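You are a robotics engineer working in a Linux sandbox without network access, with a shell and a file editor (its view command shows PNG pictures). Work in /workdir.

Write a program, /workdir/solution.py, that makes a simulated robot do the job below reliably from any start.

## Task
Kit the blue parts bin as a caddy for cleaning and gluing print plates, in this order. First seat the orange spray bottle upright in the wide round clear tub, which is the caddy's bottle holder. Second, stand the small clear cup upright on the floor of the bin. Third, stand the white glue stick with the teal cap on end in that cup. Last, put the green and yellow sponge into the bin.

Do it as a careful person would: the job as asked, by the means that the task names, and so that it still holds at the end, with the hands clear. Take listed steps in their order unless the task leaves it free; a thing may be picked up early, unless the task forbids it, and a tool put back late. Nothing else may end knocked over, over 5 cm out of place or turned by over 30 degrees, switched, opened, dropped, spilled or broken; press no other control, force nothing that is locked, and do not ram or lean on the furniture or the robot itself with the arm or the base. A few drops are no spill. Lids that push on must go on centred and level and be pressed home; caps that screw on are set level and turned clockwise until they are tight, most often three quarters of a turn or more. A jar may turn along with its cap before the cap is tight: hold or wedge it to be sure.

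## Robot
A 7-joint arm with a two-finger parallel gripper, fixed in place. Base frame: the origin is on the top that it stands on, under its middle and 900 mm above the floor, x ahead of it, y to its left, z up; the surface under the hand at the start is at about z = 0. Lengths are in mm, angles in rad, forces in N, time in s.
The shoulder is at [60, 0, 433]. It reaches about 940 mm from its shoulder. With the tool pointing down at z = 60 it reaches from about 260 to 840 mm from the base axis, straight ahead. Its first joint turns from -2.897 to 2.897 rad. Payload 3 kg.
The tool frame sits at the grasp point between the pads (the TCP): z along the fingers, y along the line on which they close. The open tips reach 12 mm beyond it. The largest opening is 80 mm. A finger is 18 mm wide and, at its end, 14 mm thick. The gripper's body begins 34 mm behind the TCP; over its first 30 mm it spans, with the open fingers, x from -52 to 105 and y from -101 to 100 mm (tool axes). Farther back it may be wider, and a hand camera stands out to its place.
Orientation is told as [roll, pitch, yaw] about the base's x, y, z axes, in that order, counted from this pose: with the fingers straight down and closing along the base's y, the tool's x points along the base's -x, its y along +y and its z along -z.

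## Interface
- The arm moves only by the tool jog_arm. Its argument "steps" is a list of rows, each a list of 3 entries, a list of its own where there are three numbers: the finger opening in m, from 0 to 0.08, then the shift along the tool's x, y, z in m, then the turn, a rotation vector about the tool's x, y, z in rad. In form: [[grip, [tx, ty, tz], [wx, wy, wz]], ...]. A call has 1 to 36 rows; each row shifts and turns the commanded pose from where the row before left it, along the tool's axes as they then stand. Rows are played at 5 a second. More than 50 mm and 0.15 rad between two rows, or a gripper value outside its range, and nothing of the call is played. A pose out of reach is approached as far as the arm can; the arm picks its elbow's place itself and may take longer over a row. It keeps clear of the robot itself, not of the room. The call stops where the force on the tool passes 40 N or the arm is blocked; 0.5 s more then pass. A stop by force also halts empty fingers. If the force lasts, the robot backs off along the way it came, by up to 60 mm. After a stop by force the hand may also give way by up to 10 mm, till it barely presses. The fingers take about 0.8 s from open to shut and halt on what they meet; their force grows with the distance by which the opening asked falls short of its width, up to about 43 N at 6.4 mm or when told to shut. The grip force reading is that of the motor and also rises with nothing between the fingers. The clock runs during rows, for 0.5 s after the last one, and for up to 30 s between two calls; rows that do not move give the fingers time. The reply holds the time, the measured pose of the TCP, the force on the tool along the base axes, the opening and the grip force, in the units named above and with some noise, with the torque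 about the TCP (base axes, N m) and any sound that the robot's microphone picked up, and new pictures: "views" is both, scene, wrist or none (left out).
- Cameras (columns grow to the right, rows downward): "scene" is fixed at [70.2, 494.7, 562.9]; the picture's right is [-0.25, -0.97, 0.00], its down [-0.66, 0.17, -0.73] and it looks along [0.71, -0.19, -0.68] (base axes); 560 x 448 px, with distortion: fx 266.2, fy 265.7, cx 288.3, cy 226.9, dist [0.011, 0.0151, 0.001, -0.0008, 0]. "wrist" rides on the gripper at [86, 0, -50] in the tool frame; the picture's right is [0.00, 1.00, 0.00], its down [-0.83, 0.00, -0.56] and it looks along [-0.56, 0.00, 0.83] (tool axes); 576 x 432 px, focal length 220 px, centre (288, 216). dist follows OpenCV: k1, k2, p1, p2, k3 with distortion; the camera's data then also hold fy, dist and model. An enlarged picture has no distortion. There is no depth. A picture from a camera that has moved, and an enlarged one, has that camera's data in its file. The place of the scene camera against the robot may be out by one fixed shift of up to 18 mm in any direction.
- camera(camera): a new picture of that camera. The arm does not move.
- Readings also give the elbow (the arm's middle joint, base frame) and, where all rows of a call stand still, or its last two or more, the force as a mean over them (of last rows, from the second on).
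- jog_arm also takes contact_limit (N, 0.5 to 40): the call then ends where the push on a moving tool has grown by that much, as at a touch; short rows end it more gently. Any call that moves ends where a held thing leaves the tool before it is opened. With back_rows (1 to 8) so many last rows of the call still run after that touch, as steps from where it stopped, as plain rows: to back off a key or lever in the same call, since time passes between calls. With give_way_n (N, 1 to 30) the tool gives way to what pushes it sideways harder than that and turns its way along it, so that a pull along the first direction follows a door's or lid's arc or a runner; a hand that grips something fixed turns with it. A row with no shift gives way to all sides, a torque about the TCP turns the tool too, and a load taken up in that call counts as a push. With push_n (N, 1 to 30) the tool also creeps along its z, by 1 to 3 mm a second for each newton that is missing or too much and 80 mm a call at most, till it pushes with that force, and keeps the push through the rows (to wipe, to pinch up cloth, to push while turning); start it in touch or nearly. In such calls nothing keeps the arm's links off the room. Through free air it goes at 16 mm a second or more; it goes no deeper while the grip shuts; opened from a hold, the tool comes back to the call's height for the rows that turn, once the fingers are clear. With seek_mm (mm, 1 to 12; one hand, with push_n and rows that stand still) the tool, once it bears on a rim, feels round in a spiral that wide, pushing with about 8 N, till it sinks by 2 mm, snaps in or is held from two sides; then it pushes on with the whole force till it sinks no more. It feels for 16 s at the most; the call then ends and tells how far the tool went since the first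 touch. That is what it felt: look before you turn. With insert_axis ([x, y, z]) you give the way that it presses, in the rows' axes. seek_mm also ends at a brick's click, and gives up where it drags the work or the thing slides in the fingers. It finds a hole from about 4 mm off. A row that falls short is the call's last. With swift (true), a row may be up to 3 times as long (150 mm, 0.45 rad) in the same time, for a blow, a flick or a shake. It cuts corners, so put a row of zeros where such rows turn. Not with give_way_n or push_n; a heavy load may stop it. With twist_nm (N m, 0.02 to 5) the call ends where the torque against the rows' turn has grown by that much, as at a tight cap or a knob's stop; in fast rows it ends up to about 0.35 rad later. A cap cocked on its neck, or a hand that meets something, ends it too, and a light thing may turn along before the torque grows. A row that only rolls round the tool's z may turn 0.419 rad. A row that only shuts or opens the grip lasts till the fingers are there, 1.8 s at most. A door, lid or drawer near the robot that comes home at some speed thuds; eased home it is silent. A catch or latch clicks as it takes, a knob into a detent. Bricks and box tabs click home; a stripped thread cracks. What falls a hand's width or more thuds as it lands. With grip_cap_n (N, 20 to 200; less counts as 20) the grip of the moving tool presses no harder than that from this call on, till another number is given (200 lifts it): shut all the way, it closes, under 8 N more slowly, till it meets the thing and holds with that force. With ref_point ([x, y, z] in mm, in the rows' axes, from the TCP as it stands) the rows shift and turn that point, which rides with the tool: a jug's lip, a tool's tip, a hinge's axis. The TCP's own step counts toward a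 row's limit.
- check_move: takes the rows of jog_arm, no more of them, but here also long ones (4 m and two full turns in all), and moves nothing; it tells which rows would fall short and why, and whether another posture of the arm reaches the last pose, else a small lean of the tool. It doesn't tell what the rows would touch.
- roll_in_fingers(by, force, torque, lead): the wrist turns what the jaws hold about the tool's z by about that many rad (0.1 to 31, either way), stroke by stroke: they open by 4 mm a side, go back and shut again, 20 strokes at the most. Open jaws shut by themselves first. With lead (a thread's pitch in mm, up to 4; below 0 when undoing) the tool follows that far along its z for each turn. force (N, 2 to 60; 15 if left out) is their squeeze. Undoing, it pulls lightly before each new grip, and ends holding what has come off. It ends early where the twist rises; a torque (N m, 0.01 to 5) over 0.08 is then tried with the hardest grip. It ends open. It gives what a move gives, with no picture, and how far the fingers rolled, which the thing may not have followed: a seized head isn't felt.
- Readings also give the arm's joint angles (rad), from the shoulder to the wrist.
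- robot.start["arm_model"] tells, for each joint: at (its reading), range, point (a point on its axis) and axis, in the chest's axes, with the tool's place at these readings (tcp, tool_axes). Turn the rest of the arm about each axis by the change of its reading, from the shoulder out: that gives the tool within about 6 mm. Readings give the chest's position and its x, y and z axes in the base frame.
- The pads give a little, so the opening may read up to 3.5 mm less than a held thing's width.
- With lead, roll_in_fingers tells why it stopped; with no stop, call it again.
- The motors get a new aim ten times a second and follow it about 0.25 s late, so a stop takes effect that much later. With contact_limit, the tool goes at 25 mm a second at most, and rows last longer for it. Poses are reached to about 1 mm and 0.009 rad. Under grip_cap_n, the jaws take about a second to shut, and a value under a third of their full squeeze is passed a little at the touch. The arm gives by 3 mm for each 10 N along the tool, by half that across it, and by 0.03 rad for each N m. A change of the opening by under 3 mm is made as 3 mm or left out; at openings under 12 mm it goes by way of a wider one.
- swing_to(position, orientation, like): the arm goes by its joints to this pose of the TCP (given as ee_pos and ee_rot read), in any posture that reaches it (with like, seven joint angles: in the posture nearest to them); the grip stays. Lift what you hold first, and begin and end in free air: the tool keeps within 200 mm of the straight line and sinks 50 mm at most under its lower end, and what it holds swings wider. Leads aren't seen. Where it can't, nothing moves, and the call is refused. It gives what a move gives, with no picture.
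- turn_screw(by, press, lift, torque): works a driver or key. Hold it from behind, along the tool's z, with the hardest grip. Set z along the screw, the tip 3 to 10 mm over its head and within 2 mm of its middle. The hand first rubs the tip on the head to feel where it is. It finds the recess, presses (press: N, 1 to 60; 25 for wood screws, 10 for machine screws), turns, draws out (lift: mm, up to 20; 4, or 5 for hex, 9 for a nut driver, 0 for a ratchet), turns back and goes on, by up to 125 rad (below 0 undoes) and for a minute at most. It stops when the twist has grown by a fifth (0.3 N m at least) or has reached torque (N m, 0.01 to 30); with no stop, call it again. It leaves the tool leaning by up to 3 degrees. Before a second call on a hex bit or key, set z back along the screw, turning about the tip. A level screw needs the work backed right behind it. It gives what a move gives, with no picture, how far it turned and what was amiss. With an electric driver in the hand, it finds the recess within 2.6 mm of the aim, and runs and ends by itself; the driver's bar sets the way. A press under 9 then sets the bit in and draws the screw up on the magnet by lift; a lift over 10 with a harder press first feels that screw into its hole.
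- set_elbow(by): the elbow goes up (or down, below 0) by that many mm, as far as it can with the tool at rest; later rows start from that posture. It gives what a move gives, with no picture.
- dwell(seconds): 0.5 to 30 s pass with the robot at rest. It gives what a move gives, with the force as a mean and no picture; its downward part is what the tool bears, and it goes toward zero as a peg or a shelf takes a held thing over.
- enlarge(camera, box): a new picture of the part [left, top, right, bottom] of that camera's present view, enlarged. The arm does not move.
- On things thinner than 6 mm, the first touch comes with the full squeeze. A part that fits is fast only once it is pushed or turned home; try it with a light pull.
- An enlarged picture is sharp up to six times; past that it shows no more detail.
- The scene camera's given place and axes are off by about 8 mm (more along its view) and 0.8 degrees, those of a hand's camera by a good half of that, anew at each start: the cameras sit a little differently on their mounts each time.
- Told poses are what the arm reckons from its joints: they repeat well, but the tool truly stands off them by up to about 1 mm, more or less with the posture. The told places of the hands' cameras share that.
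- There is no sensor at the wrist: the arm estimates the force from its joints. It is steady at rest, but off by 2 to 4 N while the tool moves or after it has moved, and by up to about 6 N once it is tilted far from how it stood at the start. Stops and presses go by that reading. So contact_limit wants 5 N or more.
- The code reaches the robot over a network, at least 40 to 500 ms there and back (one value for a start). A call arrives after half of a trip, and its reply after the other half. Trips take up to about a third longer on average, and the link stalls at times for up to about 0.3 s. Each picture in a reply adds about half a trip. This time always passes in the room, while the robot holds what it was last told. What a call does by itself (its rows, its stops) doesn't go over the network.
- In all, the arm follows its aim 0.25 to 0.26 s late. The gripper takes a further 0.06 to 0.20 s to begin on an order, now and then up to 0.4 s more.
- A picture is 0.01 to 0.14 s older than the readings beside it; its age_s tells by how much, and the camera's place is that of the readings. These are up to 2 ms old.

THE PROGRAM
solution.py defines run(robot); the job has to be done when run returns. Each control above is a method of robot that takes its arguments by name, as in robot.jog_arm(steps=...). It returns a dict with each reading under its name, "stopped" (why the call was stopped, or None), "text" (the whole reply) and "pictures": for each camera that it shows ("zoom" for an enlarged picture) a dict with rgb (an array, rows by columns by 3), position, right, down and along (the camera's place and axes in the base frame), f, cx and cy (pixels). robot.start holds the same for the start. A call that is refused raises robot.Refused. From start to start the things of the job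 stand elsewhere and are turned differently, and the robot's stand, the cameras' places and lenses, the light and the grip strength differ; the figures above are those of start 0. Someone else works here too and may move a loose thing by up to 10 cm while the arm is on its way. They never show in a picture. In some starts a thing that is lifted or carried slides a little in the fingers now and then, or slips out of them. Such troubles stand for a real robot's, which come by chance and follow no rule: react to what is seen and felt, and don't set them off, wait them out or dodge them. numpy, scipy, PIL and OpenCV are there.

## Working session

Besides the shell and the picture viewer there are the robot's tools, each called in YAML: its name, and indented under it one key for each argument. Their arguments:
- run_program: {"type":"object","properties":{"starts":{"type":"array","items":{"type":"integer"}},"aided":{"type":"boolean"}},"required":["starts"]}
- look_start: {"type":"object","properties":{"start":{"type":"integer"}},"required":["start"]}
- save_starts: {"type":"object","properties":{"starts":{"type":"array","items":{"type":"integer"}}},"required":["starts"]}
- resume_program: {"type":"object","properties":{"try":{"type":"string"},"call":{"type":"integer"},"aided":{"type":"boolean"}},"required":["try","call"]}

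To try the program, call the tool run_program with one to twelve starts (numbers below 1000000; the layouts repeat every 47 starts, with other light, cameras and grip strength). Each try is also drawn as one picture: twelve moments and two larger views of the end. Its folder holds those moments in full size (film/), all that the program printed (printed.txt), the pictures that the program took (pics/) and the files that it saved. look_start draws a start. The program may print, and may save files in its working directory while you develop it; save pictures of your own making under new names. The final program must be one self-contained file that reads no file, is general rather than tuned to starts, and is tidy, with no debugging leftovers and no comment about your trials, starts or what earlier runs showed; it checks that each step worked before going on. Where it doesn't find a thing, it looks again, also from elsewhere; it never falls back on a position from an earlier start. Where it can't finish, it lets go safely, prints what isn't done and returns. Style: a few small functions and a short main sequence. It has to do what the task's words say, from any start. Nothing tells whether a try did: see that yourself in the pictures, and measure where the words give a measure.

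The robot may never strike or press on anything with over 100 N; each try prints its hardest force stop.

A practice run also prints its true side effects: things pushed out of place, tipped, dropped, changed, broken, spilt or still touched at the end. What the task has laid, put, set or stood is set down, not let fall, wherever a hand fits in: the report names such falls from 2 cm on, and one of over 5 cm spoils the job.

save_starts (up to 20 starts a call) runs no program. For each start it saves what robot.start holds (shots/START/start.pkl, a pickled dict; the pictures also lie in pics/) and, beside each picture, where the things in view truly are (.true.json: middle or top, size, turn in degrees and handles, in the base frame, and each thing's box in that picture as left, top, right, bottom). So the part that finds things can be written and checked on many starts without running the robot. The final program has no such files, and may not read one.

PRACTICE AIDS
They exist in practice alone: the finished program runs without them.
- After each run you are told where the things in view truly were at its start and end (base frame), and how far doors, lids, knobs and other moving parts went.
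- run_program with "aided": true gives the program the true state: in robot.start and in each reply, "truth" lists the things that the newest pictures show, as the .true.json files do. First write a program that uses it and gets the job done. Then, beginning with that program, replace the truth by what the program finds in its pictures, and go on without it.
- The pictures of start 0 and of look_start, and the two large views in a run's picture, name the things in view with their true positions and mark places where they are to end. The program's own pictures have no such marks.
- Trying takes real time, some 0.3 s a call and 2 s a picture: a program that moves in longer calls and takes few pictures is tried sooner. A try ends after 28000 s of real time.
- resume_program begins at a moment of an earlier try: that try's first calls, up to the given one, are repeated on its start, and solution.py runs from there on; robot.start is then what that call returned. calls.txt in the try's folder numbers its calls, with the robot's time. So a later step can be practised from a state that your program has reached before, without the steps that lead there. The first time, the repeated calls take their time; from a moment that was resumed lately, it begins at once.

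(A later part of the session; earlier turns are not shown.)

```bash
cd /workdir && cat dev/p2_plan.py dev/p3_truth.py
```

```text
# ---------------------------------------------------------------- what the arm can reach and clear

SHOULDER = np.array([60.0, 0.0, 433.0])
UPPER_ARM, FOREARM, FOREARM_KINK = 326.6, 392.8, np.radians(12.1)
STRETCH = (222, 713)            # usable distances from the shoulder to the wrist
LAST_JOINT = (-3.6, 2.03)       # rad
STAND = np.vstack([skirt(block((0, 150), (-215, 215), (100,))), skirt(ring(420, 85, x=60))])
HAND = [block((-20, 20), (-102, 102), (-104, -34)), block((-52, -20), (-17, 17), (-83, -41)),
        block((20, 108), (-13, 13), (-95, -44)), block((20, 68), (-68, -20), (-145, -104))]
FINGER = block((-10, 10), (0, 14.5), (-34, 12))     # bends outward toward the palm


def posture(tools):
    """Elbow-up posture: wrist (from the shoulder), its cross axis and the last three joints (rad)."""
    along = tools[:, :3, 2]
    flange = tools[:, :3, 3] - 207 * along - SHOULDER
    crank = unit(np.cross(along, np.cross([0, 0, 1], flange)))
    for _ in range(8):
        wrist = flange - 88 * crank
        span = np.linalg.norm(wrist, axis=1, keepdims=True)
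        normal = unit(np.cross([0, 0, 1], wrist))
        cosine = (span ** 2 + FOREARM ** 2 - UPPER_ARM ** 2) / (2 * span * FOREARM)
        dip = np.arccos(cosine.clip(-1, 1)) + FOREARM_KINK
        forearm = (wrist * np.cos(dip) - np.cross(wrist, normal) * np.sin(dip)) / span
        across = unit(forearm - along * dot(forearm, along))
        crank = across * np.where(dot(across, crank) < 0, -1, 1)
    axis = np.cross(crank, along)
    twist = np.arctan2(dot(np.cross(normal, axis), forearm), dot(normal, axis))
    bend = np.arctan2(dot(forearm, crank), dot(forearm, along))
    last = np.arctan2(dot(crank, tools[:, :3, 1]), -dot(crank, tools[:, :3, 0]))
    return wrist, axis, np.hstack([twist, bend, np.where(last > 2.35, last - 2 * np.pi, last)])


def reach_margin(tools):
    """How far each pose lies within the arm's limits; 20 or more is plenty, below 0 is outside."""
    wrist, _, joints = posture(tools)
    span = np.linalg.norm(wrist, axis=1)
    twist, bend, last = joints.T
    return np.min([2 * (span - STRETCH[0]), 2 * (STRETCH[1] - span), 30 * (1.7 - abs(twist)),
                   80 * (bend + 0.5), 80 * (2.9 - bend),
                   100 * (last - LAST_JOINT[0]), 100 * (LAST_JOINT[1] - last)], axis=0)


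def box_distance(points, corners):
    low, high = corners.min(0), corners.max(0)
    beyond = abs(points - np.float32(low + high) / 2) - np.float32(high - low) / 2
    return np.sqrt((beyond.clip(min=0) ** 2).sum(-1)) + beyond.max(-1).clip(max=0)


def lowest(tools, corners):
    return (tools[:, 2, :3] @ corners.T).min(1) + tools[:, 2, 3]


def clearance(tools, opening, obstacles):
    """Least distance from the fingers, hand and wrist to the obstacle points, for each pose."""
    result = np.full(len(tools), 99.0)
    for first in range(0, len(tools), 100):
        some = tools[first:first + 100]
        centres = some[:, :3, 3] - 60 * some[:, :3, 2]
        near = obstacles[box_distance(obstacles, centres) < 230]
        if len(near) == 0:
            continue
        local = np.float32((near - some[:, None, :3, 3]) @ some[:, :3, :3])
        gaps = [box_distance(local, part) for part in HAND]
        gaps.append(np.maximum(np.hypot(local[..., 0], local[..., 1]) - 45, abs(local[..., 2] + 195) - 92))
        local[..., 1] = abs(local[..., 1]) - opening / 2 - (-0.57 * (local[..., 2] + 4)).clip(0, 11)
        gaps.append(box_distance(local, FINGER))
        wrist, axis, _ = posture(some)
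        offset = near - (SHOULDER + wrist)[:, None]
        gaps.append(np.linalg.norm(offset - dot(offset, axis[:, None]).clip(-10, 70) * axis[:, None], axis=2) - 52)
        result[first:first + 100] = np.min(gaps, axis=(0, 2))
    return result


def rate(tools, opening, obstacles):
    """Merit of poses that are come at from straight above; below 0 a pose cannot be used."""
    margin = np.minimum(reach_margin(tools), reach_margin(raised(tools, 40)) + 8)
    body = lowest(tools, np.vstack(HAND))
    margin = np.minimum(margin, body - 3)
    open_to = margin > 0
    margin[open_to] = np.minimum(margin[open_to], clearance(tools[open_to], opening, obstacles) - 1)
    ease = 1 - 0.1 * np.arccos(-tools[:, 2, 2].clip(-1, 1)) - 0.008 * (55 - body).clip(min=0)
    return np.where(margin > 0, 30 * np.tanh(margin / 18) * ease, -1)


def within_reach(tools):
    """The poses, each shifted toward or away from the shoulder as far as the arm needs."""
    tools = tools.copy()
    for _ in range(4):
        span = np.linalg.norm(posture(tools)[0], axis=1, keepdims=True)
        tools[:, :3, 3] += 1.1 * (span.clip(*STRETCH) - span) * unit((tools[:, :3, 3] - SHOULDER) * [1, 1, 0])
    return tools


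def line(start, end, step, turn=0.1):
    """Poses after `start` on the straight way to `end`, `step` mm and `turn` rad apart at most."""
    spin = Rotation.from_matrix(start[:3, :3].T @ end[:3, :3]).as_rotvec()
    count = int(max(apart(start, end) / step, np.linalg.norm(spin) / turn)) + 1
    share = np.arange(1, count + 1)[:, None] / count
    tools = np.tile(start, (count, 1, 1))
    tools[:, :3, :3] = start[:3, :3] @ Rotation.from_rotvec(share * spin).as_matrix()
    tools[:, :3, 3] += share * (end - start)[:3, 3]
    return tools


def arcs(start, end):
    """Ways round the shoulder from `start` to `end`, for each sense of turning about the vertical."""
    change = Rotation.from_matrix(end[:3, :3] @ start[:3, :3].T)
    *_, qz, qw = change.as_quat(canonical=True)
    yaw = 2 * np.arctan2(qz, qw)
    tip = (Rotation.from_euler("z", -yaw) * change).as_rotvec()
    ends = np.array([start[:3, 3], end[:3, 3]]) - SHOULDER
    polar = np.c_[np.hypot(ends[:, 0], ends[:, 1]), np.arctan2(ends[:, 1], ends[:, 0]), ends[:, 2]]
    for turn in (yaw, yaw - 2 * np.pi, yaw + 2 * np.pi):
        count = int(max(apart(start, end) / 18, (abs(turn) + np.linalg.norm(tip)) / 0.07)) + 2
        share = (1 - np.cos(np.linspace(0, np.pi, count + 1)[1:, None])) / 2
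        radius, bearing, height = (polar[0] + share * (polar[1] - polar[0])).T
        tools = np.tile(start, (count, 1, 1))
        turning = Rotation.from_euler("z", share * turn) * Rotation.from_rotvec(share * tip)
        tools[:, :3, :3] = turning.as_matrix() @ start[:3, :3]
        tools[:, :3, 3] = SHOULDER + np.c_[radius * np.cos(bearing), radius * np.sin(bearing), height]
        yield tools


def route(start, end, level, last_joint):
    """Up to `level`, across and down, turning the way that the last joint has room for."""
    top_start, top_end = (raised(tool, max(level - tool[2, 3], 0)) for tool in (start, end))

    def overrun(tools):
        angles = np.unwrap(np.r_[last_joint, posture(within_reach(tools))[2][:, 2]])
        return abs(angles - angles.clip(*LAST_JOINT))[1:].mean() + 1e-4 * len(tools)

    across = min(arcs(top_start, top_end), key=overrun)
    return within_reach(np.vstack([line(start, top_start, 25), across, line(top_end, end, 25)]))


# ---------------------------------------------------------------- moving

class Arm:
    """The robot's moves in terms of poses; `reading` is its latest reply."""

    def __init__(self, robot):
        self.robot = robot
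        self.reading = robot.start
        self.opening = 80.0

    @property
    def tool(self):
        roll, pitch, yaw = np.degrees(self.reading["ee_rot"])
        return pose(*self.reading["ee_pos"], yaw, pitch, roll) @ DOWN

    def jog(self, steps, **limits):
        rows = [[self.opening / 1000, (step[:3, 3] / 1000).tolist(),
                 Rotation.from_matrix(step[:3, :3]).as_rotvec().tolist()] for step in steps]
        self.reading = self.robot.jog_arm(steps=rows, **limits)
        log("   jog", len(rows), limits, self.reading)
        return not self.reading["stopped"]

    def follow(self, tools, **limits):
        """Go through the poses; False if something stopped the arm."""
        path = [self.tool]
        for tool in tools:
            path += list(line(path[-1], tool, 45, 0.14))
        for first in range(1, len(path), 36):
            leg = np.array([self.tool] + path[first:first + 36]) if first == 1 else np.array(path[first - 1:first + 36])
            if not self.jog(np.linalg.inv(leg[:-1]) @ leg[1:], **limits):
                return False
        return True

    def move(self, target, step=20, **limits):
        return self.follow(line(self.tool, target, step), **limits)

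    def travel(self, target, level):
        """Go to a pose in free air by way of the height `level`, and trim the error left."""
        way = route(self.tool, target, level, self.reading["joint angles"][6])
        arrived = self.follow(way) and self.move(way[-1])
        log("   travel err", round(apart(self.tool, way[-1]), 1), "model", posture(way[-1:])[2].round(2))
        return arrived

    def fingers(self, opening, force=200):
        self.opening = float(opening)
        self.jog([np.eye(4)], grip_cap_n=force)
        self.jog([np.eye(4)] * 2)
        return self.reading["width"]


NAMES={"alcohol spray bottle":BOTTLE,"rinsing cup":CUP,"glue stick":GLUE,"sponge":SPONGE,"parts bin":BIN,"sample tub":TUB}
def true_pose(t):
    thing=NAMES[t["name"]]
    if thing is SPONGE:
        c=np.array(t["corners"]); e=[c[1]-c[0],c[2]-c[1]]; e.sort(key=lambda v:-np.hypot(*v[:2]))
        yaw=np.degrees(np.arctan2(e[0][1],e[0][0]))
        if t["top_z"]-t["centre"][2]>38: return pose(*t["centre"],yaw+90,-90)
        return pose(*t["centre"],yaw)
    p=pose(*t["centre"][:2],t["foot_top_z"][0],t["yaw"])
    if thing is BOTTLE: p=p@pose(yaw=180)@pose(x=-7.5)
    return p
class Eyes:
    def __init__(s,arm):
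        s.arm=arm; s.places={}; s.tilt={}; s.take(arm.robot.start)
    def take(s,r):
        for t in r["truth"]:
            if t["name"] in NAMES: s.places[NAMES[t["name"]]]=true_pose(t); s.tilt[NAMES[t["name"]]]=t.get("tilt")
    def snap(s,tag,thing=None):
        r=s.arm.robot.camera(camera="wrist"); s.take(r); pic=r["pictures"]["wrist"]
        SHOTS.append(dict(tag=tag,pic=pic,tool=s.arm.tool,truth=r["truth"],width=s.arm.reading["width"]))
        s.take(s.arm.robot.camera(camera="scene"))
    def survey(s):
        s.snap("survey")
    def look(s,thing,tag=""):
        old=s.places[thing]; s.snap(tag+" "+thing.name,thing); new=s.places[thing]
        log("look",tag,thing.name,fmt(new),"tilt",s.tilt[thing],"shift",round(apart(old,new),1))
        return new
    def free_spots(s):
        B=s.places[BIN]; out=[]
        for y in range(-400,100,50):
            p=B@pose(-290,y); r=np.hypot(*(p[:2,3]-SHOULDER[:2]))
            if 450<r<700 and all(np.hypot(*(q-p)[:2,3])>110 for q in s.places.values()): out.append((abs(r-580),p[:2,3]))
        out.sort(key=lambda v:v[0]); return [p for _,p in out[:3]]
```

```bash
cd /workdir && cat dev/p4_job.py; cat mont.py meas.py offplan.py dump.py
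```

```text
# ---------------------------------------------------------------- the job

HOVER = 270         # height of the tool's point at which an empty hand clears everything
EASY_RADIUS = 808   # from the shoulder's axis; farther out the hand cannot stand upright in the bin


@dataclass
class Plan:
    """One pick and place: the grip, its grasp, the thing's pose as taken, the tool as it sets down."""
    grip: Grip
    grasp: np.ndarray
    twin: np.ndarray
    goal: np.ndarray
    final: bool


def obstacles(places, but=()):
    return np.vstack([STAND] + [skirt(moved(place, corners)) for thing, place in places.items()
                                if thing not in but for _, corners in thing.parts])


def merits(thing, poses, points, parting, lift=0):
    """Merit of every grasp (rows) on the thing at each of the poses (columns)."""
    return np.vstack([rate(raised(poses @ grasp, lift), grip.width + 5 if parting else grip.opening, points)
                      for grip in thing.grips for grasp in grip.grasps])


def make_plan(thing, eyes, goals, lift):
    """Straight to a goal if one grasp serves both ends, else by way of a free spot on the bench."""
    points = obstacles(eyes.places, but=[thing])
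    options = [(grip, grasp) for grip in thing.grips for grasp in grip.grasps]
    here = merits(thing, eyes.places[thing] @ thing.twins, points, False)
    there = merits(thing, goals, points, True, lift)
    take, leave = here.max(1), there.max(1)
    both = lambda a, b: np.minimum(a, b) + 0.1 * np.maximum(a, b) * (np.minimum(a, b) > 0)
    direct = both(take, leave)
    best = direct.argmax()
    log("plan", thing.name, "take", take.max().round(1), "leave", leave.max().round(1), "direct", take[best].round(1), leave[best].round(1), best)
    if direct[best] > 0.6 * leave.max() > 0:
        return Plan(*options[best], thing.twins[here[best].argmax()], goals[there[best].argmax()], True)
    rests = np.array([pose(*spot) @ spin @ thing.standing for spot in eyes.free_spots() for spin in SPINS])
    between = merits(thing, rests, points, False)
    onward = both(between, leave[:, None]).max(0)
    staged = both(both(between, take[:, None]), onward)
    first, rest = np.unravel_index(staged.argmax(), staged.shape)
    log("  staged", staged.max().round(1), first, take[first].round(1), between[first, rest].round(1), onward[rest].round(1))
    if staged.max() > max(1.3 * direct[best], 0):
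        return Plan(*options[first], thing.twins[here[first].argmax()], rests[rest], False)
    if direct[best] > 0:
        return Plan(*options[best], thing.twins[here[best].argmax()], goals[there[best].argmax()], True)
    raise Stuck(f"no way to take the {thing.name} to its place")


def fitting(thing, poses, points, margin):
    """Those poses at which the thing stays `margin` clear of the points."""
    corners = thing.corners
    def gap(place):
        hull = cv2.convexHull(np.float32(moved(place, corners)[:, :2]))
        near = flat[np.hypot(*(flat - place[:2, 3]).T) < 80]
        return min((-cv2.pointPolygonTest(hull, tuple(point), True) for point in near), default=99)
    flat = np.unique(points[:, :2].round(1), axis=0)
    return np.array([place for place in poses if gap(place) >= margin])


def tub_in_bin(places):
    return (np.linalg.inv(places[BIN]) @ places[TUB])[:2, 3]


def near_side(places):
    """The sign of the bin's x on the side that faces the robot."""
    return np.sign(moved(np.linalg.inv(places[BIN]), SHOULDER)[0])


def bottle_goals(places):
    """Across the bin if the hand is to work behind the bottle; else with the nozzle to the back."""
    seat = places[BIN] @ pose(*tub_in_bin(places), BIN_FLOOR + TUB_FLOOR)
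    if radius(places[BIN] @ pose(y=45)) > EASY_RADIUS:
        return np.array([seat @ pose(yaw=yaw) for yaw in (60, 75, 90, 105)])
    return np.array([seat @ pose(yaw=yaw * near_side(places)) @ pose(y=-5, yaw=flip) for yaw in (15, 30) for flip in (0, 180)])


def cup_goals(places):
    """The corner of the bin's free end on the robot's side, which leaves room for the sponge."""
    y = 69 if tub_in_bin(places)[1] < 0 else -73
    return places[BIN] @ pose(31 * near_side(places), y, BIN_FLOOR) @ SPINS


def glue_goals(places):
    inward = -np.sign((np.linalg.inv(places[BIN]) @ places[CUP])[0, 3]) * places[BIN][:2, 0]
    return pose(*(places[CUP][:2, 3] + 6 * inward), BIN_FLOOR + CUP_FLOOR) @ SPINS


def sponge_goals(places):
    ys = range(27, 80, 8) if tub_in_bin(places)[1] < 0 else range(-82, -30, 8)
    spots = [places[BIN] @ pose(-x * near_side(places), y, BIN_FLOOR) @ spin @ SPONGE.standing
             for x in range(20, 45, 4) for y in ys for spin in SPINS]
    return fitting(SPONGE, spots, obstacles(places, but=[SPONGE]), 4)


def radius(place):
    return np.hypot(*(place[:2, 3] - SHOULDER[:2]))


def pick(arm, eyes, thing, plan):
    """Close on the thing as planned; False if it has gone from where the plan had it."""
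    planned = eyes.places[thing]
    tool = planned @ plan.twin @ plan.grasp
    arm.opening = plan.grip.opening
    arm.travel(raised(tool, 90), HOVER)
    if apart(eyes.look(thing, "hover"), planned) > 3:
        return False
    arm.move(raised(tool, 38))
    if apart(eyes.look(thing, "near"), planned) > 3:
        return False
    arm.move(raised(tool, 37))
    if not arm.move(tool, 10, contact_limit=9):
        arm.move(raised(tool, 40))
        return False
    if apart(eyes.look(thing, "at"), planned) > 3:
        arm.move(raised(tool, 40))
        return False
    width = arm.fingers(0, plan.grip.force)
    log("GRIP", thing.name, width)
    return True


def set_down(arm, eyes, thing, plan, lift):
    """Lower the held thing to its goal, or as near as the hand has room for, and let go."""
    tool = plan.goal @ plan.grasp
    parting = plan.grip.width + 5
    heights = np.arange(0, lift + 1.0)
    room = clearance(np.array([raised(tool, h) for h in heights]), parting, obstacles(eyes.places, but=[thing]))
    height = heights[np.argmax(room >= min(1.5, room.max()))]
    log("set down", thing.name, fmt(tool), "short by", height, "room", room[[0, -1]].round(1))
    arm.move(raised(tool, 110), 15)
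    arm.move(raised(tool, 105))
    arm.move(raised(tool, 25), 10, contact_limit=12)
    arm.move(raised(tool, height), 4, contact_limit=8)
    eyes.look(thing, "down")
    arm.fingers(parting)
    eyes.look(thing, "let go")
    arm.move(raised(arm.tool, 30), 8)
    arm.travel(raised(tool, 130), 0)
    eyes.look(thing, "after")


def transfer(arm, eyes, thing, goals, lift):
    for _ in range(8):
        plan = make_plan(thing, eyes, goals(eyes.places), lift)
        log("  grasp", fmt(plan.grasp), "goal in bin", fmt(np.linalg.inv(eyes.places[BIN]) @ plan.goal), plan.final)
        if not pick(arm, eyes, thing, plan):
            continue
        hang = -moved(eyes.places[thing], thing.corners)[:, 2].min() + arm.tool[2, 3]
        level = hang + (150 if thing is BOTTLE else 250)
        ok = arm.move(raised(arm.tool, 30), 8)
        eyes.look(thing, "lifted")
        tool = plan.goal @ plan.grasp
        ok = ok and arm.travel(raised(tool, 150), level)
        eyes.look(thing, "carried")
        if not ok:
            log("LOST", thing.name)
            arm.robot.dwell(seconds=2)
            eyes.look(thing, "lost")
            arm.fingers(80)
            if eyes.tilt[thing]: raise Stuck("tipped")
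            continue
        if thing is BOTTLE and radius(eyes.places[BIN] @ pose(y=45)) > EASY_RADIUS:
            arm.move(raised(tool, 25), 10, contact_limit=12); arm.move(raised(tool, 6), 4, contact_limit=8)
            way = eyes.places[BIN][:3, 1] * (30 - tub_in_bin(eyes.places)[1])
            arm.move(pose(*(way * (1 + 9 / np.linalg.norm(way)))) @ raised(tool, 6), 5)
            arm.move(pose(*way) @ raised(tool, 6), 4)
            arm.move(pose(*way) @ tool, 4, contact_limit=8)
            arm.fingers(50); arm.move(raised(arm.tool, 60), 10); eyes.look(thing, "after"); eyes.look(TUB, "after")
            return
        set_down(arm, eyes, thing, plan, lift if plan.final else 0)
        if plan.final:
            return
    raise Stuck(thing.name)


def draw_bin_nearer(arm, eyes):
    places = eyes.places
    if radius(places[BIN] @ pose(y=45)) <= EASY_RADIUS:
        return
    grip = BIN.grips[0]
    tools = places[BIN] @ np.array(grip.grasps)
    best = rate(tools, grip.opening, obstacles(places, but=[BIN])).argmax()
    pick(arm, eyes, BIN, Plan(grip, grip.grasps[best], pose(), None, True))
    arm.move(pose(*(places[BIN][:3, :3] @ [-8, -41, 0])) @ arm.tool, 4)
    arm.fingers(grip.opening)
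    arm.move(raised(arm.tool, 60), 10)
    eyes.look(BIN, "pulled")


def run(robot):
    arm = Arm(robot)
    eyes = Eyes(arm)
    try:
        eyes.survey()
        draw_bin_nearer(arm, eyes)
        for thing, goals, lift in ((BOTTLE, bottle_goals, 0), (CUP, cup_goals, 15), (GLUE, glue_goals, 6), (SPONGE, sponge_goals, 13)):
            transfer(arm, eyes, thing, goals, lift)
        arm.travel(raised(arm.tool, 80), HOVER)
        eyes.look(BIN, "end")
        for t, p in eyes.places.items(): log("END", t.name, fmt(np.linalg.inv(eyes.places[BIN]) @ p), eyes.tilt[t])
    except Stuck as why:
        print("Not done:", why)
    finally:
        pickle.dump(SHOTS, open("shots.pkl", "wb"))
import sys,cv2,numpy as np
def mont(ims,cols,out,scale=1,labels=None):
    h=max(i.shape[0] for i in ims);w=max(i.shape[1] for i in ims)
    rows=(len(ims)+cols-1)//cols
    M=np.zeros((rows*h,cols*w,3),np.uint8)
    for k,i in enumerate(ims):
        i=i.copy()
        if labels: cv2.putText(i,str(labels[k]),(4,18),0,0.6,(0,255,255),2)
        M[k//cols*h:k//cols*h+i.shape[0],k%cols*w:k%cols*w+i.shape[1]]=i
    if scale!=1: M=cv2.resize(M,None,fx=scale,fy=scale,interpolation=cv2.INTER_AREA if scale<1 else cv2.INTER_CUBIC)
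    cv2.imwrite(out,M)
if __name__=='__main__':
    out,cols,scale=sys.argv[1],int(sys.argv[2]),float(sys.argv[3])
    mont([cv2.imread(p) for p in sys.argv[4:]],cols,out,scale,[p.replace('/pics','')[-22:] for p in sys.argv[4:]])
import sys; sys.path.insert(0,'dev')
from base import *
from mont import mont
def rect(pic,O,U,V,ur,vr,s=3,grid=20):
    us=np.arange(ur[0],ur[1],1/s); vs=np.arange(vr[1],vr[0],-1/s)
    uu,vv=np.meshgrid(us,vs)
    P=np.array(O)+uu[...,None]*np.array(U)+vv[...,None]*np.array(V)
    m=project(pic,P).astype(np.float32)
    im=cv2.remap(pic['rgb'][...,::-1],m[...,0],m[...,1],cv2.INTER_CUBIC)
    ov=im.copy()
    for u in range(int(np.ceil(ur[0]/grid))*grid,int(ur[1]),grid):
        x=int((u-ur[0])*s); cv2.line(ov,(x,0),(x,im.shape[0]),(255,255,0),1); cv2.putText(im,str(u),(x+1,im.shape[0]-4),0,0.38,(0,0,255),1);cv2.putText(ov,str(u),(x+1,im.shape[0]-4),0,0.38,(0,0,255),1)
    for v in range(int(np.ceil(vr[0]/grid))*grid,int(vr[1]),grid):
        y=int((vr[1]-v)*s); cv2.line(ov,(0,y),(im.shape[1],y),(255,255,0),1); cv2.putText(im,str(v),(1,y-2),0,0.38,(0,0,255),1);cv2.putText(ov,str(v),(1,y-2),0,0.38,(0,0,255),1)
    return cv2.addWeighted(im,0.6,ov,0.4,0)
import json,pickle,time,sys
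exec(open('solution.py').read())
def log(*a): print('   ',*a)
class R: pass
for s in map(int,sys.argv[1:]):
    r=R(); r.start=pickle.load(open(f'shots/{s}/start.pkl','rb'))
    r.start['truth']=[t for c in('scene','wrist') for t in json.load(open(f'shots/{s}/pics/000_{c}.true.json'))['things']]
    e=Eyes(Arm(r)); P=e.places; print(s); t0=time.time()
    if radius(P[BIN]@pose(y=45))>EASY_RADIUS:
        d=pose(*(P[BIN][:3,:3]@[-8,-41,0])); P[BIN]=d@P[BIN]; P[TUB]=d@P[TUB]
    try:
      for thing, goals, lift in ((BOTTLE, bottle_goals, 0), (CUP, cup_goals, 15), (GLUE, glue_goals, 6), (SPONGE, sponge_goals, 13)):
        for k in range(3):
            p=make_plan(thing,e,goals(P),lift); P[thing]=p.goal
            if p.final: break
        if thing is BOTTLE and radius(P[BIN]@pose(y=45))>EASY_RADIUS:
            d=pose(*(P[BIN][:3,1]*80)); P[TUB]=d@P[TUB]; P[BOTTLE]=d@P[BOTTLE]
    except Stuck as w: print('STUCK',w)
    print('   time',round(time.time()-t0,1))
import json,pickle,sys,glob,os
import numpy as np
short={'alcohol spray bottle':'B','sample tub':'T','rinsing cup':'C','glue stick':'G','sponge':'S','parts bin':'BIN'}
keys=set()
for s in sorted(int(os.path.basename(p)) for p in glob.glob('shots/*')):
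    st=pickle.load(open(f'shots/{s}/start.pkl','rb'))
    T={}
    for c in ('scene','wrist'):
        for t in json.load(open(f'shots/{s}/pics/000_{c}.true.json'))['things']:
            if 'centre' in t: T[t['name']]=t
            else: keys.add(json.dumps(t)[:200])
    o=f"{s} ee{[int(v) for v in st['ee_pos']]} "
    for n,k in short.items():
        t=T.get(n)
        if t: o+=f" {k}({t['centre'][0]:.0f},{t['centre'][1]:.0f}"+(f"|{t['yaw']:.0f}" if k in('B','BIN') else '')+(f" tilt{t['tilt']}" if t.get('tilt') else '')+')'
        else: o+=f' {k}?'
    if 'sample tub' in T and 'parts bin' in T:
        b=T['parts bin'];a=np.radians(b['yaw']);d=np.array(T['sample tub']['centre'][:2])-b['centre'][:2]
        o+=f" rel({d@[np.cos(a),np.sin(a)]:.0f},{d@[-np.sin(a),np.cos(a)]:.0f})"
    print(o,[n.split()[0] for n in T if n not in short and 'trigger' not in n])
for k in list(keys)[:10]: print(k)
```

```bash
cd /workdir && python3 dump.py | cut -c1-190; cat dev/base.py; python3 -c "
import json
for t in json.load(open('shots/10/pics/000_scene.true.json'))['things']: print(t)"
```

```text
0 ee[339, 355, 392]  B(222,257|-167) T(636,212) C(434,489) G(385,420) S(470,206) BIN(672,248|-45) rel(-0,-51) ['chick', 'fox']
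1 ee[136, 351, 430]  B(243,316|-142) T(672,248) C(558,600) G(267,80) S(478,282) BIN(707,283|-45) rel(-0,-49) []
2 ee[452, 136, 413]  B(403,471|-150) T(778,354) C(596,572) G(351,179) S(586,390) BIN(813,389|-45) rel(-0,-49) ['kitchen', 'kitchen', 'plastic', 'squirrel', 'cracked', 'sanding', 'toy']
3 ee[194, -444, 394]  B(347,-392|131) T(283,-707) C(580,-523) G(108,-275) S(303,-515) BIN(318,-742|-135) rel(-0,-49) ['sanding', 'plastic', 'squirrel', 'printed', 'kitchen', 'kitchen', 'chic
4 ee[344, 249, 400]  B(210,233|18) T(636,212) C(631,520) G(523,161) S(469,242) BIN(672,248|-45) rel(-0,-51) ['sanding', 'chick', 'plastic']
5 ee[385, -200, 432]  B(638,69|-169) T(700,-300) C(902,70) G(271,-71) S(587,-125) BIN(750,-300|-90) rel(-0,-50) ['sanding', 'plastic', 'squirrel', 'kitchen', 'kitchen']
6 ee[252, -327, 337]  B(351,45|-70) T(550,-300) C(698,7) G(272,-77) S(438,-150) BIN(600,-300|-90) rel(-0,-50) ['squirrel', 'plastic', 'sanding', 'kitchen', 'printed', 'filament', 'scrap', 'p
7 ee[441, 220, 355]  B(463,55|22) T(650,-300) C(644,-42) G(299,-19) S(522,-212) BIN(700,-300|-90) rel(-0,-50) []
8 ee[438, -35, 416]  B(420,341|164) T(636,212) C(539,442) G(300,306) S(488,205) BIN(672,248|-45) rel(-0,-51) ['filament', 'squirrel', 'kitchen', 'plastic', 'sanding', 'printed', 'kitchen']
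9 ee[483, 89, 391]  B(540,428|8) T(636,212) C(485,546) G(271,216) S(433,262) BIN(672,248|-45) rel(-0,-51) ['filament', 'printed', 'sanding', 'squirrel', 'plastic', 'scrap', 'print']
10 ee[396, 279, 396]  B(279,188|-112) T(636,212) C(488,515) G(233,245) S(437,255) BIN(672,248|-45) rel(-0,-51) ['chick', 'sanding', 'fox', 'penguin']
11 ee[483, 42, 445]  B(604,57|-26) T(700,-300) C(917,-57) G(268,-116) S(469,-99) BIN(750,-300|-90) rel(-0,-50) []
12 ee[546, 106, 379]  B(515,-1|59) T(600,-300) C(645,35) G(305,-19) S(490,-200) BIN(650,-300|-90) rel(-0,-50) []
13 ee[446, 18, 420]  B(388,315|-135) T(636,212) C(397,438) G(391,220) S(488,205) BIN(672,248|-45) rel(-0,-51) ['filament', 'squirrel', 'sanding', 'plastic', 'printed', 'kitchen']
14 ee[254, -326, 359]  B(739,60|-126) T(600,-300) C(535,-41) G(268,26) S(401,-80) BIN(650,-300|-90) rel(-0,-50) ['squirrel', 'kitchen', 'plastic', 'sanding', 'kitchen', 'filament', 'printed'
15 ee[425, -234, 436]  B(448,-440|26) T(283,-707) C(588,-672) G(237,-190) S(276,-559) BIN(318,-742|-135) rel(-0,-49) []
16 ee[457, 290, 410]  B(284,241|-144) T(707,283) C(665,568) G(311,170) S(559,276) BIN(742,318|-45) rel(-0,-49) ['sanding', 'chick', 'plastic', 'fox', 'printed']
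17 ee[484, 32, 386]  B(641,100|27) T(750,-250) C(916,82) G(385,62) S(446,-29) BIN(800,-250|-90) rel(-0,-50) ['sanding', 'plastic']
18 ee[354, 331, 367]  B(487,386|9) T(672,248) C(520,558) G(275,124) S(361,287) BIN(707,283|-45) rel(-0,-49) ['sanding', 'chick', 'fox', 'plastic']
19 ee[404, -30, 434]  B(335,251|-176) T(672,247) C(506,413) G(399,457) S(523,240) BIN(707,283|-45) rel(1,-50) ['filament', 'kitchen', 'squirrel', 'kitchen', 'plastic', 'toy', 'cracked']
20 ee[297, 445, 344]  B(409,363|38) T(707,283) C(422,524) G(269,199) S(562,247) BIN(742,318|-45) rel(-0,-49) []
21 ee[362, -199, 444]  B(765,-52|31) T(700,-300) C(921,-35) G(297,-130) S(590,-200) BIN(750,-300|-90) rel(-0,-50) ['plastic', 'kitchen', 'kitchen', 'sanding']
22 ee[435, 273, 396]  B(486,391|42) T(636,212) C(430,277) G(272,331) S(327,194) BIN(672,247|-45) rel(-1,-50) ['chick', 'fox', 'sanding', 'penguin', 'printed', 'gnome']
23 ee[225, 394, 377]  B(277,322|29) T(672,248) C(601,617) G(305,421) S(431,299) BIN(707,283|-45) rel(-0,-49) []
24 ee[446, -190, 432]  B(461,-383|79) T(283,-707) C(686,-597) G(208,-211) S(310,-523) BIN(318,-742|-135) rel(-0,-49) []
25 ee[467, 206, 421]  B(497,404|109) T(636,212) C(629,534) G(275,199) S(433,249) BIN(672,248|-45) rel(-0,-51) ['sanding', 'chick', 'printed', 'fox', 'filament']
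26 ee[191, 478, 409]  B(404,313|-20) T(636,212) C(629,592) G(335,223) S(488,205) BIN(672,247|-45) rel(-1,-50) []
27 ee[477, 57, 341]  B(313,329|62) T(778,354) C(515,388) G(321,229) S(629,347) BIN(813,389|-45) rel(-0,-49) ['kitchen', 'kitchen', 'cracked', 'toy', 'squirrel', 'plastic', 'dryer']
28 ee[458, 159, 357]  B(266,138|-103) T(636,212) C(490,449) G(358,423) S(397,346) BIN(672,248|-45) rel(-0,-51) ['sanding', 'printed', 'chick', 'plastic', 'squirrel', 'fox', 'scrap', 'print']
29 ee[442, 271, 426]  B(479,422|141) T(778,354) C(501,537) G(260,236) S(600,353) BIN(813,389|-45) rel(-0,-49) ['sanding', 'plastic', 'kitchen']
30 ee[64, 429, 364]  B(597,698|178) T(778,354) C(462,434) G(282,158) S(595,393) BIN(813,389|-45) rel(-0,-49) []
31 ee[294, 319, 422]  B(290,399|-122) T(636,212) C(382,324) G(236,315) S(488,205) BIN(672,248|-45) rel(-0,-51) []
32 ee[429, 191, 370]  B(302,274|165) T(601,177) C(467,554) G(404,236) S(453,170) BIN(636,212|-45) rel(-0,-49) ['chick', 'sanding', 'fox', 'printed', 'penguin', 'plastic', 'gnome', 'squirrel'
33 ee[395, 286, 371]  B(297,178|-90) T(636,212) C(525,414) G(314,373) S(432,254) BIN(672,248|-45) rel(-0,-51) ['chick', 'fox', 'sanding', 'penguin', 'plastic', 'printed', 'gnome']
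34 ee[245, 291, 372]  B(396,415|-123) T(672,248) C(619,504) G(323,354) S(440,316) BIN(707,283|-45) rel(-0,-49) ['sanding']
35 ee[106, 500, 426]  B(478,465|-87) T(707,283) C(698,586) G(317,163) S(559,276) BIN(742,318|-45) rel(-0,-49) []
36 ee[538, 49, 363]  B(428,490|-151) T(672,248) C(599,567) G(479,396) S(308,233) BIN(707,283|-45) rel(-0,-49) ['filament', 'squirrel', 'printed', 'sanding', 'scrap', 'plastic', 'plastic', 'p
37 ee[361, 259, 383]  B(524,-18|30) T(650,-300) C(902,50) G(265,1) S(540,-200) BIN(700,-300|-90) rel(-0,-50) []
38 ee[431, 222, 445]  B(294,56|152) T(600,-300) C(644,44) G(270,-53) S(440,-42) BIN(650,-300|-90) rel(-0,-50) []
39 ee[261, 439, 365]  B(381,468|-70) T(636,212) C(528,569) G(227,317) S(349,275) BIN(672,247|-45) rel(-1,-50) []
40 ee[425, -7, 437]  B(439,425|-57) T(636,212) C(532,495) G(453,298) S(488,205) BIN(672,248|-45) rel(-0,-51) ['filament', 'squirrel', 'plastic', 'sanding', 'kitchen', 'printed']
41 ee[418, 251, 443]  B(407,17|-112) T(650,-300) C(891,-89) G(310,12) S(540,-200) BIN(700,-300|-90) rel(-0,-50) []
42 ee[463, -54, 360]  B(559,512|-133) T(672,248) C(610,656) G(508,385) S(474,267) BIN(707,283|-45) rel(-0,-49) ['squirrel', 'kitchen', 'filament', 'plastic', 'toy', 'kitchen', 'sanding', 'cr
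43 ee[484, 85, 381]  B(194,297|-51) T(672,248) C(513,610) G(317,211) S(523,241) BIN(707,283|-45) rel(-0,-49) ['squirrel', 'sanding', 'filament', 'printed', 'plastic', 'kitchen', 'scrap', 'pr
44 ee[176, 393, 436]  B(289,370|-77) T(636,212) C(495,587) G(436,289) S(488,205) BIN(672,248|-45) rel(-0,-51) []
45 ee[507, 235, 355]  B(435,515|0) T(601,177) C(455,354) G(412,187) S(296,339) BIN(636,212|-45) rel(-0,-49) ['chick', 'fox', 'penguin', 'gnome', 'printed', 'sanding', 'owl', 'scrap']
46 ee[263, 333, 423]  B(455,539|-105) T(672,248) C(641,540) G(382,371) S(484,267) BIN(707,283|-45) rel(-0,-49) []
{"name": "sample bin", "top": [636.0, 212.0, 4.0], "size": [136.0, 221.0], "yaw": -45.0}
{"name": "sample bin", "top": [318.0, -742.0, 4.0], "size": [136.0, 221.0], "yaw": -135.0}
{"name": "sample bin", "top": [672.0, 248.0, 4.0], "size": [136.0, 221.0], "yaw": -45.0}
{"name": "sample bin", "top": [650.0, -300.0, 4.0], "size": [136.0, 221.0], "yaw": -90.0}
{"name": "sample bin", "top": [672.0, 247.0, 4.0], "size": [136.0, 221.0], "yaw": -45.0}
{"name": "sample bin", "top": [813.0, 389.0, 4.0], "size": [136.0, 221.0], "yaw": -45.0}
{"name": "sample bin", "top": [600.0, -300.0, 4.0], "size": [136.0, 221.0], "yaw": -90.0}
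{"name": "sample bin", "top": [742.0, 318.0, 4.0], "size": [136.0, 221.0], "yaw": -45.0}
{"name": "sample bin", "top": [700.0, -300.0, 4.0], "size": [136.0, 221.0], "yaw": -90.0}
{"name": "sample bin", "top": [750.0, -300.0, 4.0], "size": [136.0, 221.0], "yaw": -90.0}
import numpy as np, cv2, pickle, time
from scipy.spatial.transform import Rotation as Rot
DOWN=np.diag([-1.,1,-1])
def frame(rpy): return Rot.from_euler('xyz',rpy).as_matrix()@DOWN
def rpy(R): return Rot.from_matrix(R@DOWN).as_euler('xyz')
def rz(a): return Rot.from_euler('z',a).as_matrix()
def ry(a): return Rot.from_euler('y',a).as_matrix()
def rx(a): return Rot.from_euler('x',a).as_matrix()
class Arm:
    def __init__(s,robot):
        s.r=robot; s.last=robot.start; s.grip=80.; s.shots=[]
    @property
    def p(s): return np.array(s.last['ee_pos'],float)
    @property
    def R(s): return frame(s.last['ee_rot'])
    def rows(s,p,R,step=40,turn=0.12):
        p0,R0=s.p,s.R
        w=Rot.from_matrix(R0.T@R).as_rotvec()
        n=max(1,int(np.ceil(max(np.linalg.norm(p-p0)/step,np.linalg.norm(w)/turn))))
        out=[]
        for k in range(n):
            Rk=R0@Rot.from_rotvec(w*k/n).as_matrix()
            out.append([s.grip/1000,list(Rk.T@(p-p0)/n/1000),list(w/n)])
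        return out
    def go(s,p,R=None,step=40,turn=0.12,**k):
        rows=s.rows(np.array(p,float),s.R if R is None else R,step,turn)
        for i in range(0,len(rows),36):
            s.last=s.r.jog_arm(steps=rows[i:i+36],**k)
            if s.last['stopped']: print('STOP',s.last['stopped']); break
        return s.last
    def hand(s,w,n=1,**k):
        s.grip=w; s.last=s.r.jog_arm(steps=[[w/1000,[0,0,0],[0,0,0]]]*n,**k); return s.last
    def swing(s,p,R,like=None):
        k={} if like is None else dict(like=[float(v) for v in like])
        s.last=s.r.swing_to(position=[float(v) for v in p],orientation=[float(v) for v in rpy(R)],**k); return s.last
    def snap(s,cam='wrist',box=None,tag=''):
        r=s.r.camera(camera=cam) if box is None else s.r.enlarge(camera=cam,box=[int(v) for v in box])
        pic=list(r['pictures'].values())[0]
        s.shots.append(dict(tag=tag,pic=pic,p=s.p,R=s.R,truth=r.get('truth'),width=s.last['width']))
        return pic
    def save(s): pickle.dump(s.shots,open('shots.pkl','wb'))
def project(pic,P):
    d=np.asarray(P,float)-pic['position']
    z=d@pic['along']
    return np.stack([pic['cx']+pic['f']*(d@pic['right'])/z,pic['cy']+pic.get('fy',pic['f'])*(d@pic['down'])/z],-1)
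def truth(r,name):
    return next(t for t in r['truth'] if t['name']==name)
{'name': 'alcohol spray bottle', 'centre': [279.0, 188.0, 112.0], 'size': [99.0, 52.0, 225.0], 'yaw': -112.0, 'tilt': 0, 'foot_top_z': [0.0, 225.0], 'box': [392, 278, 480, 372]}
{'name': 'sample tub', 'centre': [636.0, 212.0, 45.0], 'size': [110.0, 110.0, 82.0], 'yaw': -135.0, 'tilt': 0, 'foot_top_z': [4.0, 86.0], 'box': [314, 208, 354, 241]}
{'name': 'rinsing cup', 'centre': [488.0, 515.0, 43.0], 'size': [72.0, 70.0, 85.0], 'yaw': 106.0, 'tilt': 0, 'foot_top_z': [0.0, 85.0], 'box': [211, 270, 246, 318]}
{'name': 'glue stick', 'centre': [233.0, 245.0, 49.0], 'size': [25.0, 24.0, 97.0], 'yaw': 53.0, 'tilt': 0, 'foot_top_z': [0.0, 97.0], 'box': [389, 358, 419, 398]}
{'name': 'sponge', 'centre': [437.0, 255.0, 16.0], 'corners': [[490.0, 262.0, 3.0], [451.0, 307.0, 17.0], [384.0, 247.0, 29.0], [423.0, 203.0, 3.0]], 'top_z': 32.0, 'box': [323, 275, 371, 319]}
{'name': 'parts bin', 'centre': [672.0, 248.0, 63.0], 'size': [150.0, 235.0, 125.0], 'yaw': -45.0, 'tilt': 0, 'foot_top_z': [0.0, 125.0], 'handles': [[591.0, 167.0, 65.0]], 'box': [268, 180, 368, 265]}
{'name': 'small spray bottle trigger', 'centre': [290.0, 216.0, 180.0], 'handles': [[293.0, 222.0, 175.0]], 'moves': 'turns', 'axis': [-0.93, 0.37, 0.0], 'pivot': [289.0, 212.0, 203.0], 'now': -0.0, 'shut_open': [0.0, 20.0], 'box': [412, 294, 428, 313]}
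{'name': 'chick figurine', 'centre': [532.0, 289.0, 20.0], 'size': [31.0, 38.0, 39.0], 'yaw': -105.0, 'tilt': 0, 'foot_top_z': [0.0, 39.0], 'box': [312, 262, 325, 278]}
{'name': 'sanding block', 'centre': [424.0, 113.0, 15.0], 'size': [110.0, 62.0, 30.0], 'yaw': -47.0, 'tilt': 0, 'foot_top_z': [0.0, 30.0], 'box': [382, 266, 422, 313]}
{'name': 'fox figurine', 'centre': [563.0, 327.0, 25.0], 'size': [35.0, 41.0, 50.0], 'yaw': -145.0, 'tilt': 0, 'foot_top_z': [0.0, 50.0], 'box': [295, 252, 308, 271]}
{'name': 'penguin figurine', 'centre': [606.0, 368.0, 27.0], 'size': [40.0, 34.0, 54.0], 'yaw': -115.0, 'tilt': 0, 'foot_top_z': [0.0, 54.0], 'box': [275, 243, 290, 264]}
```

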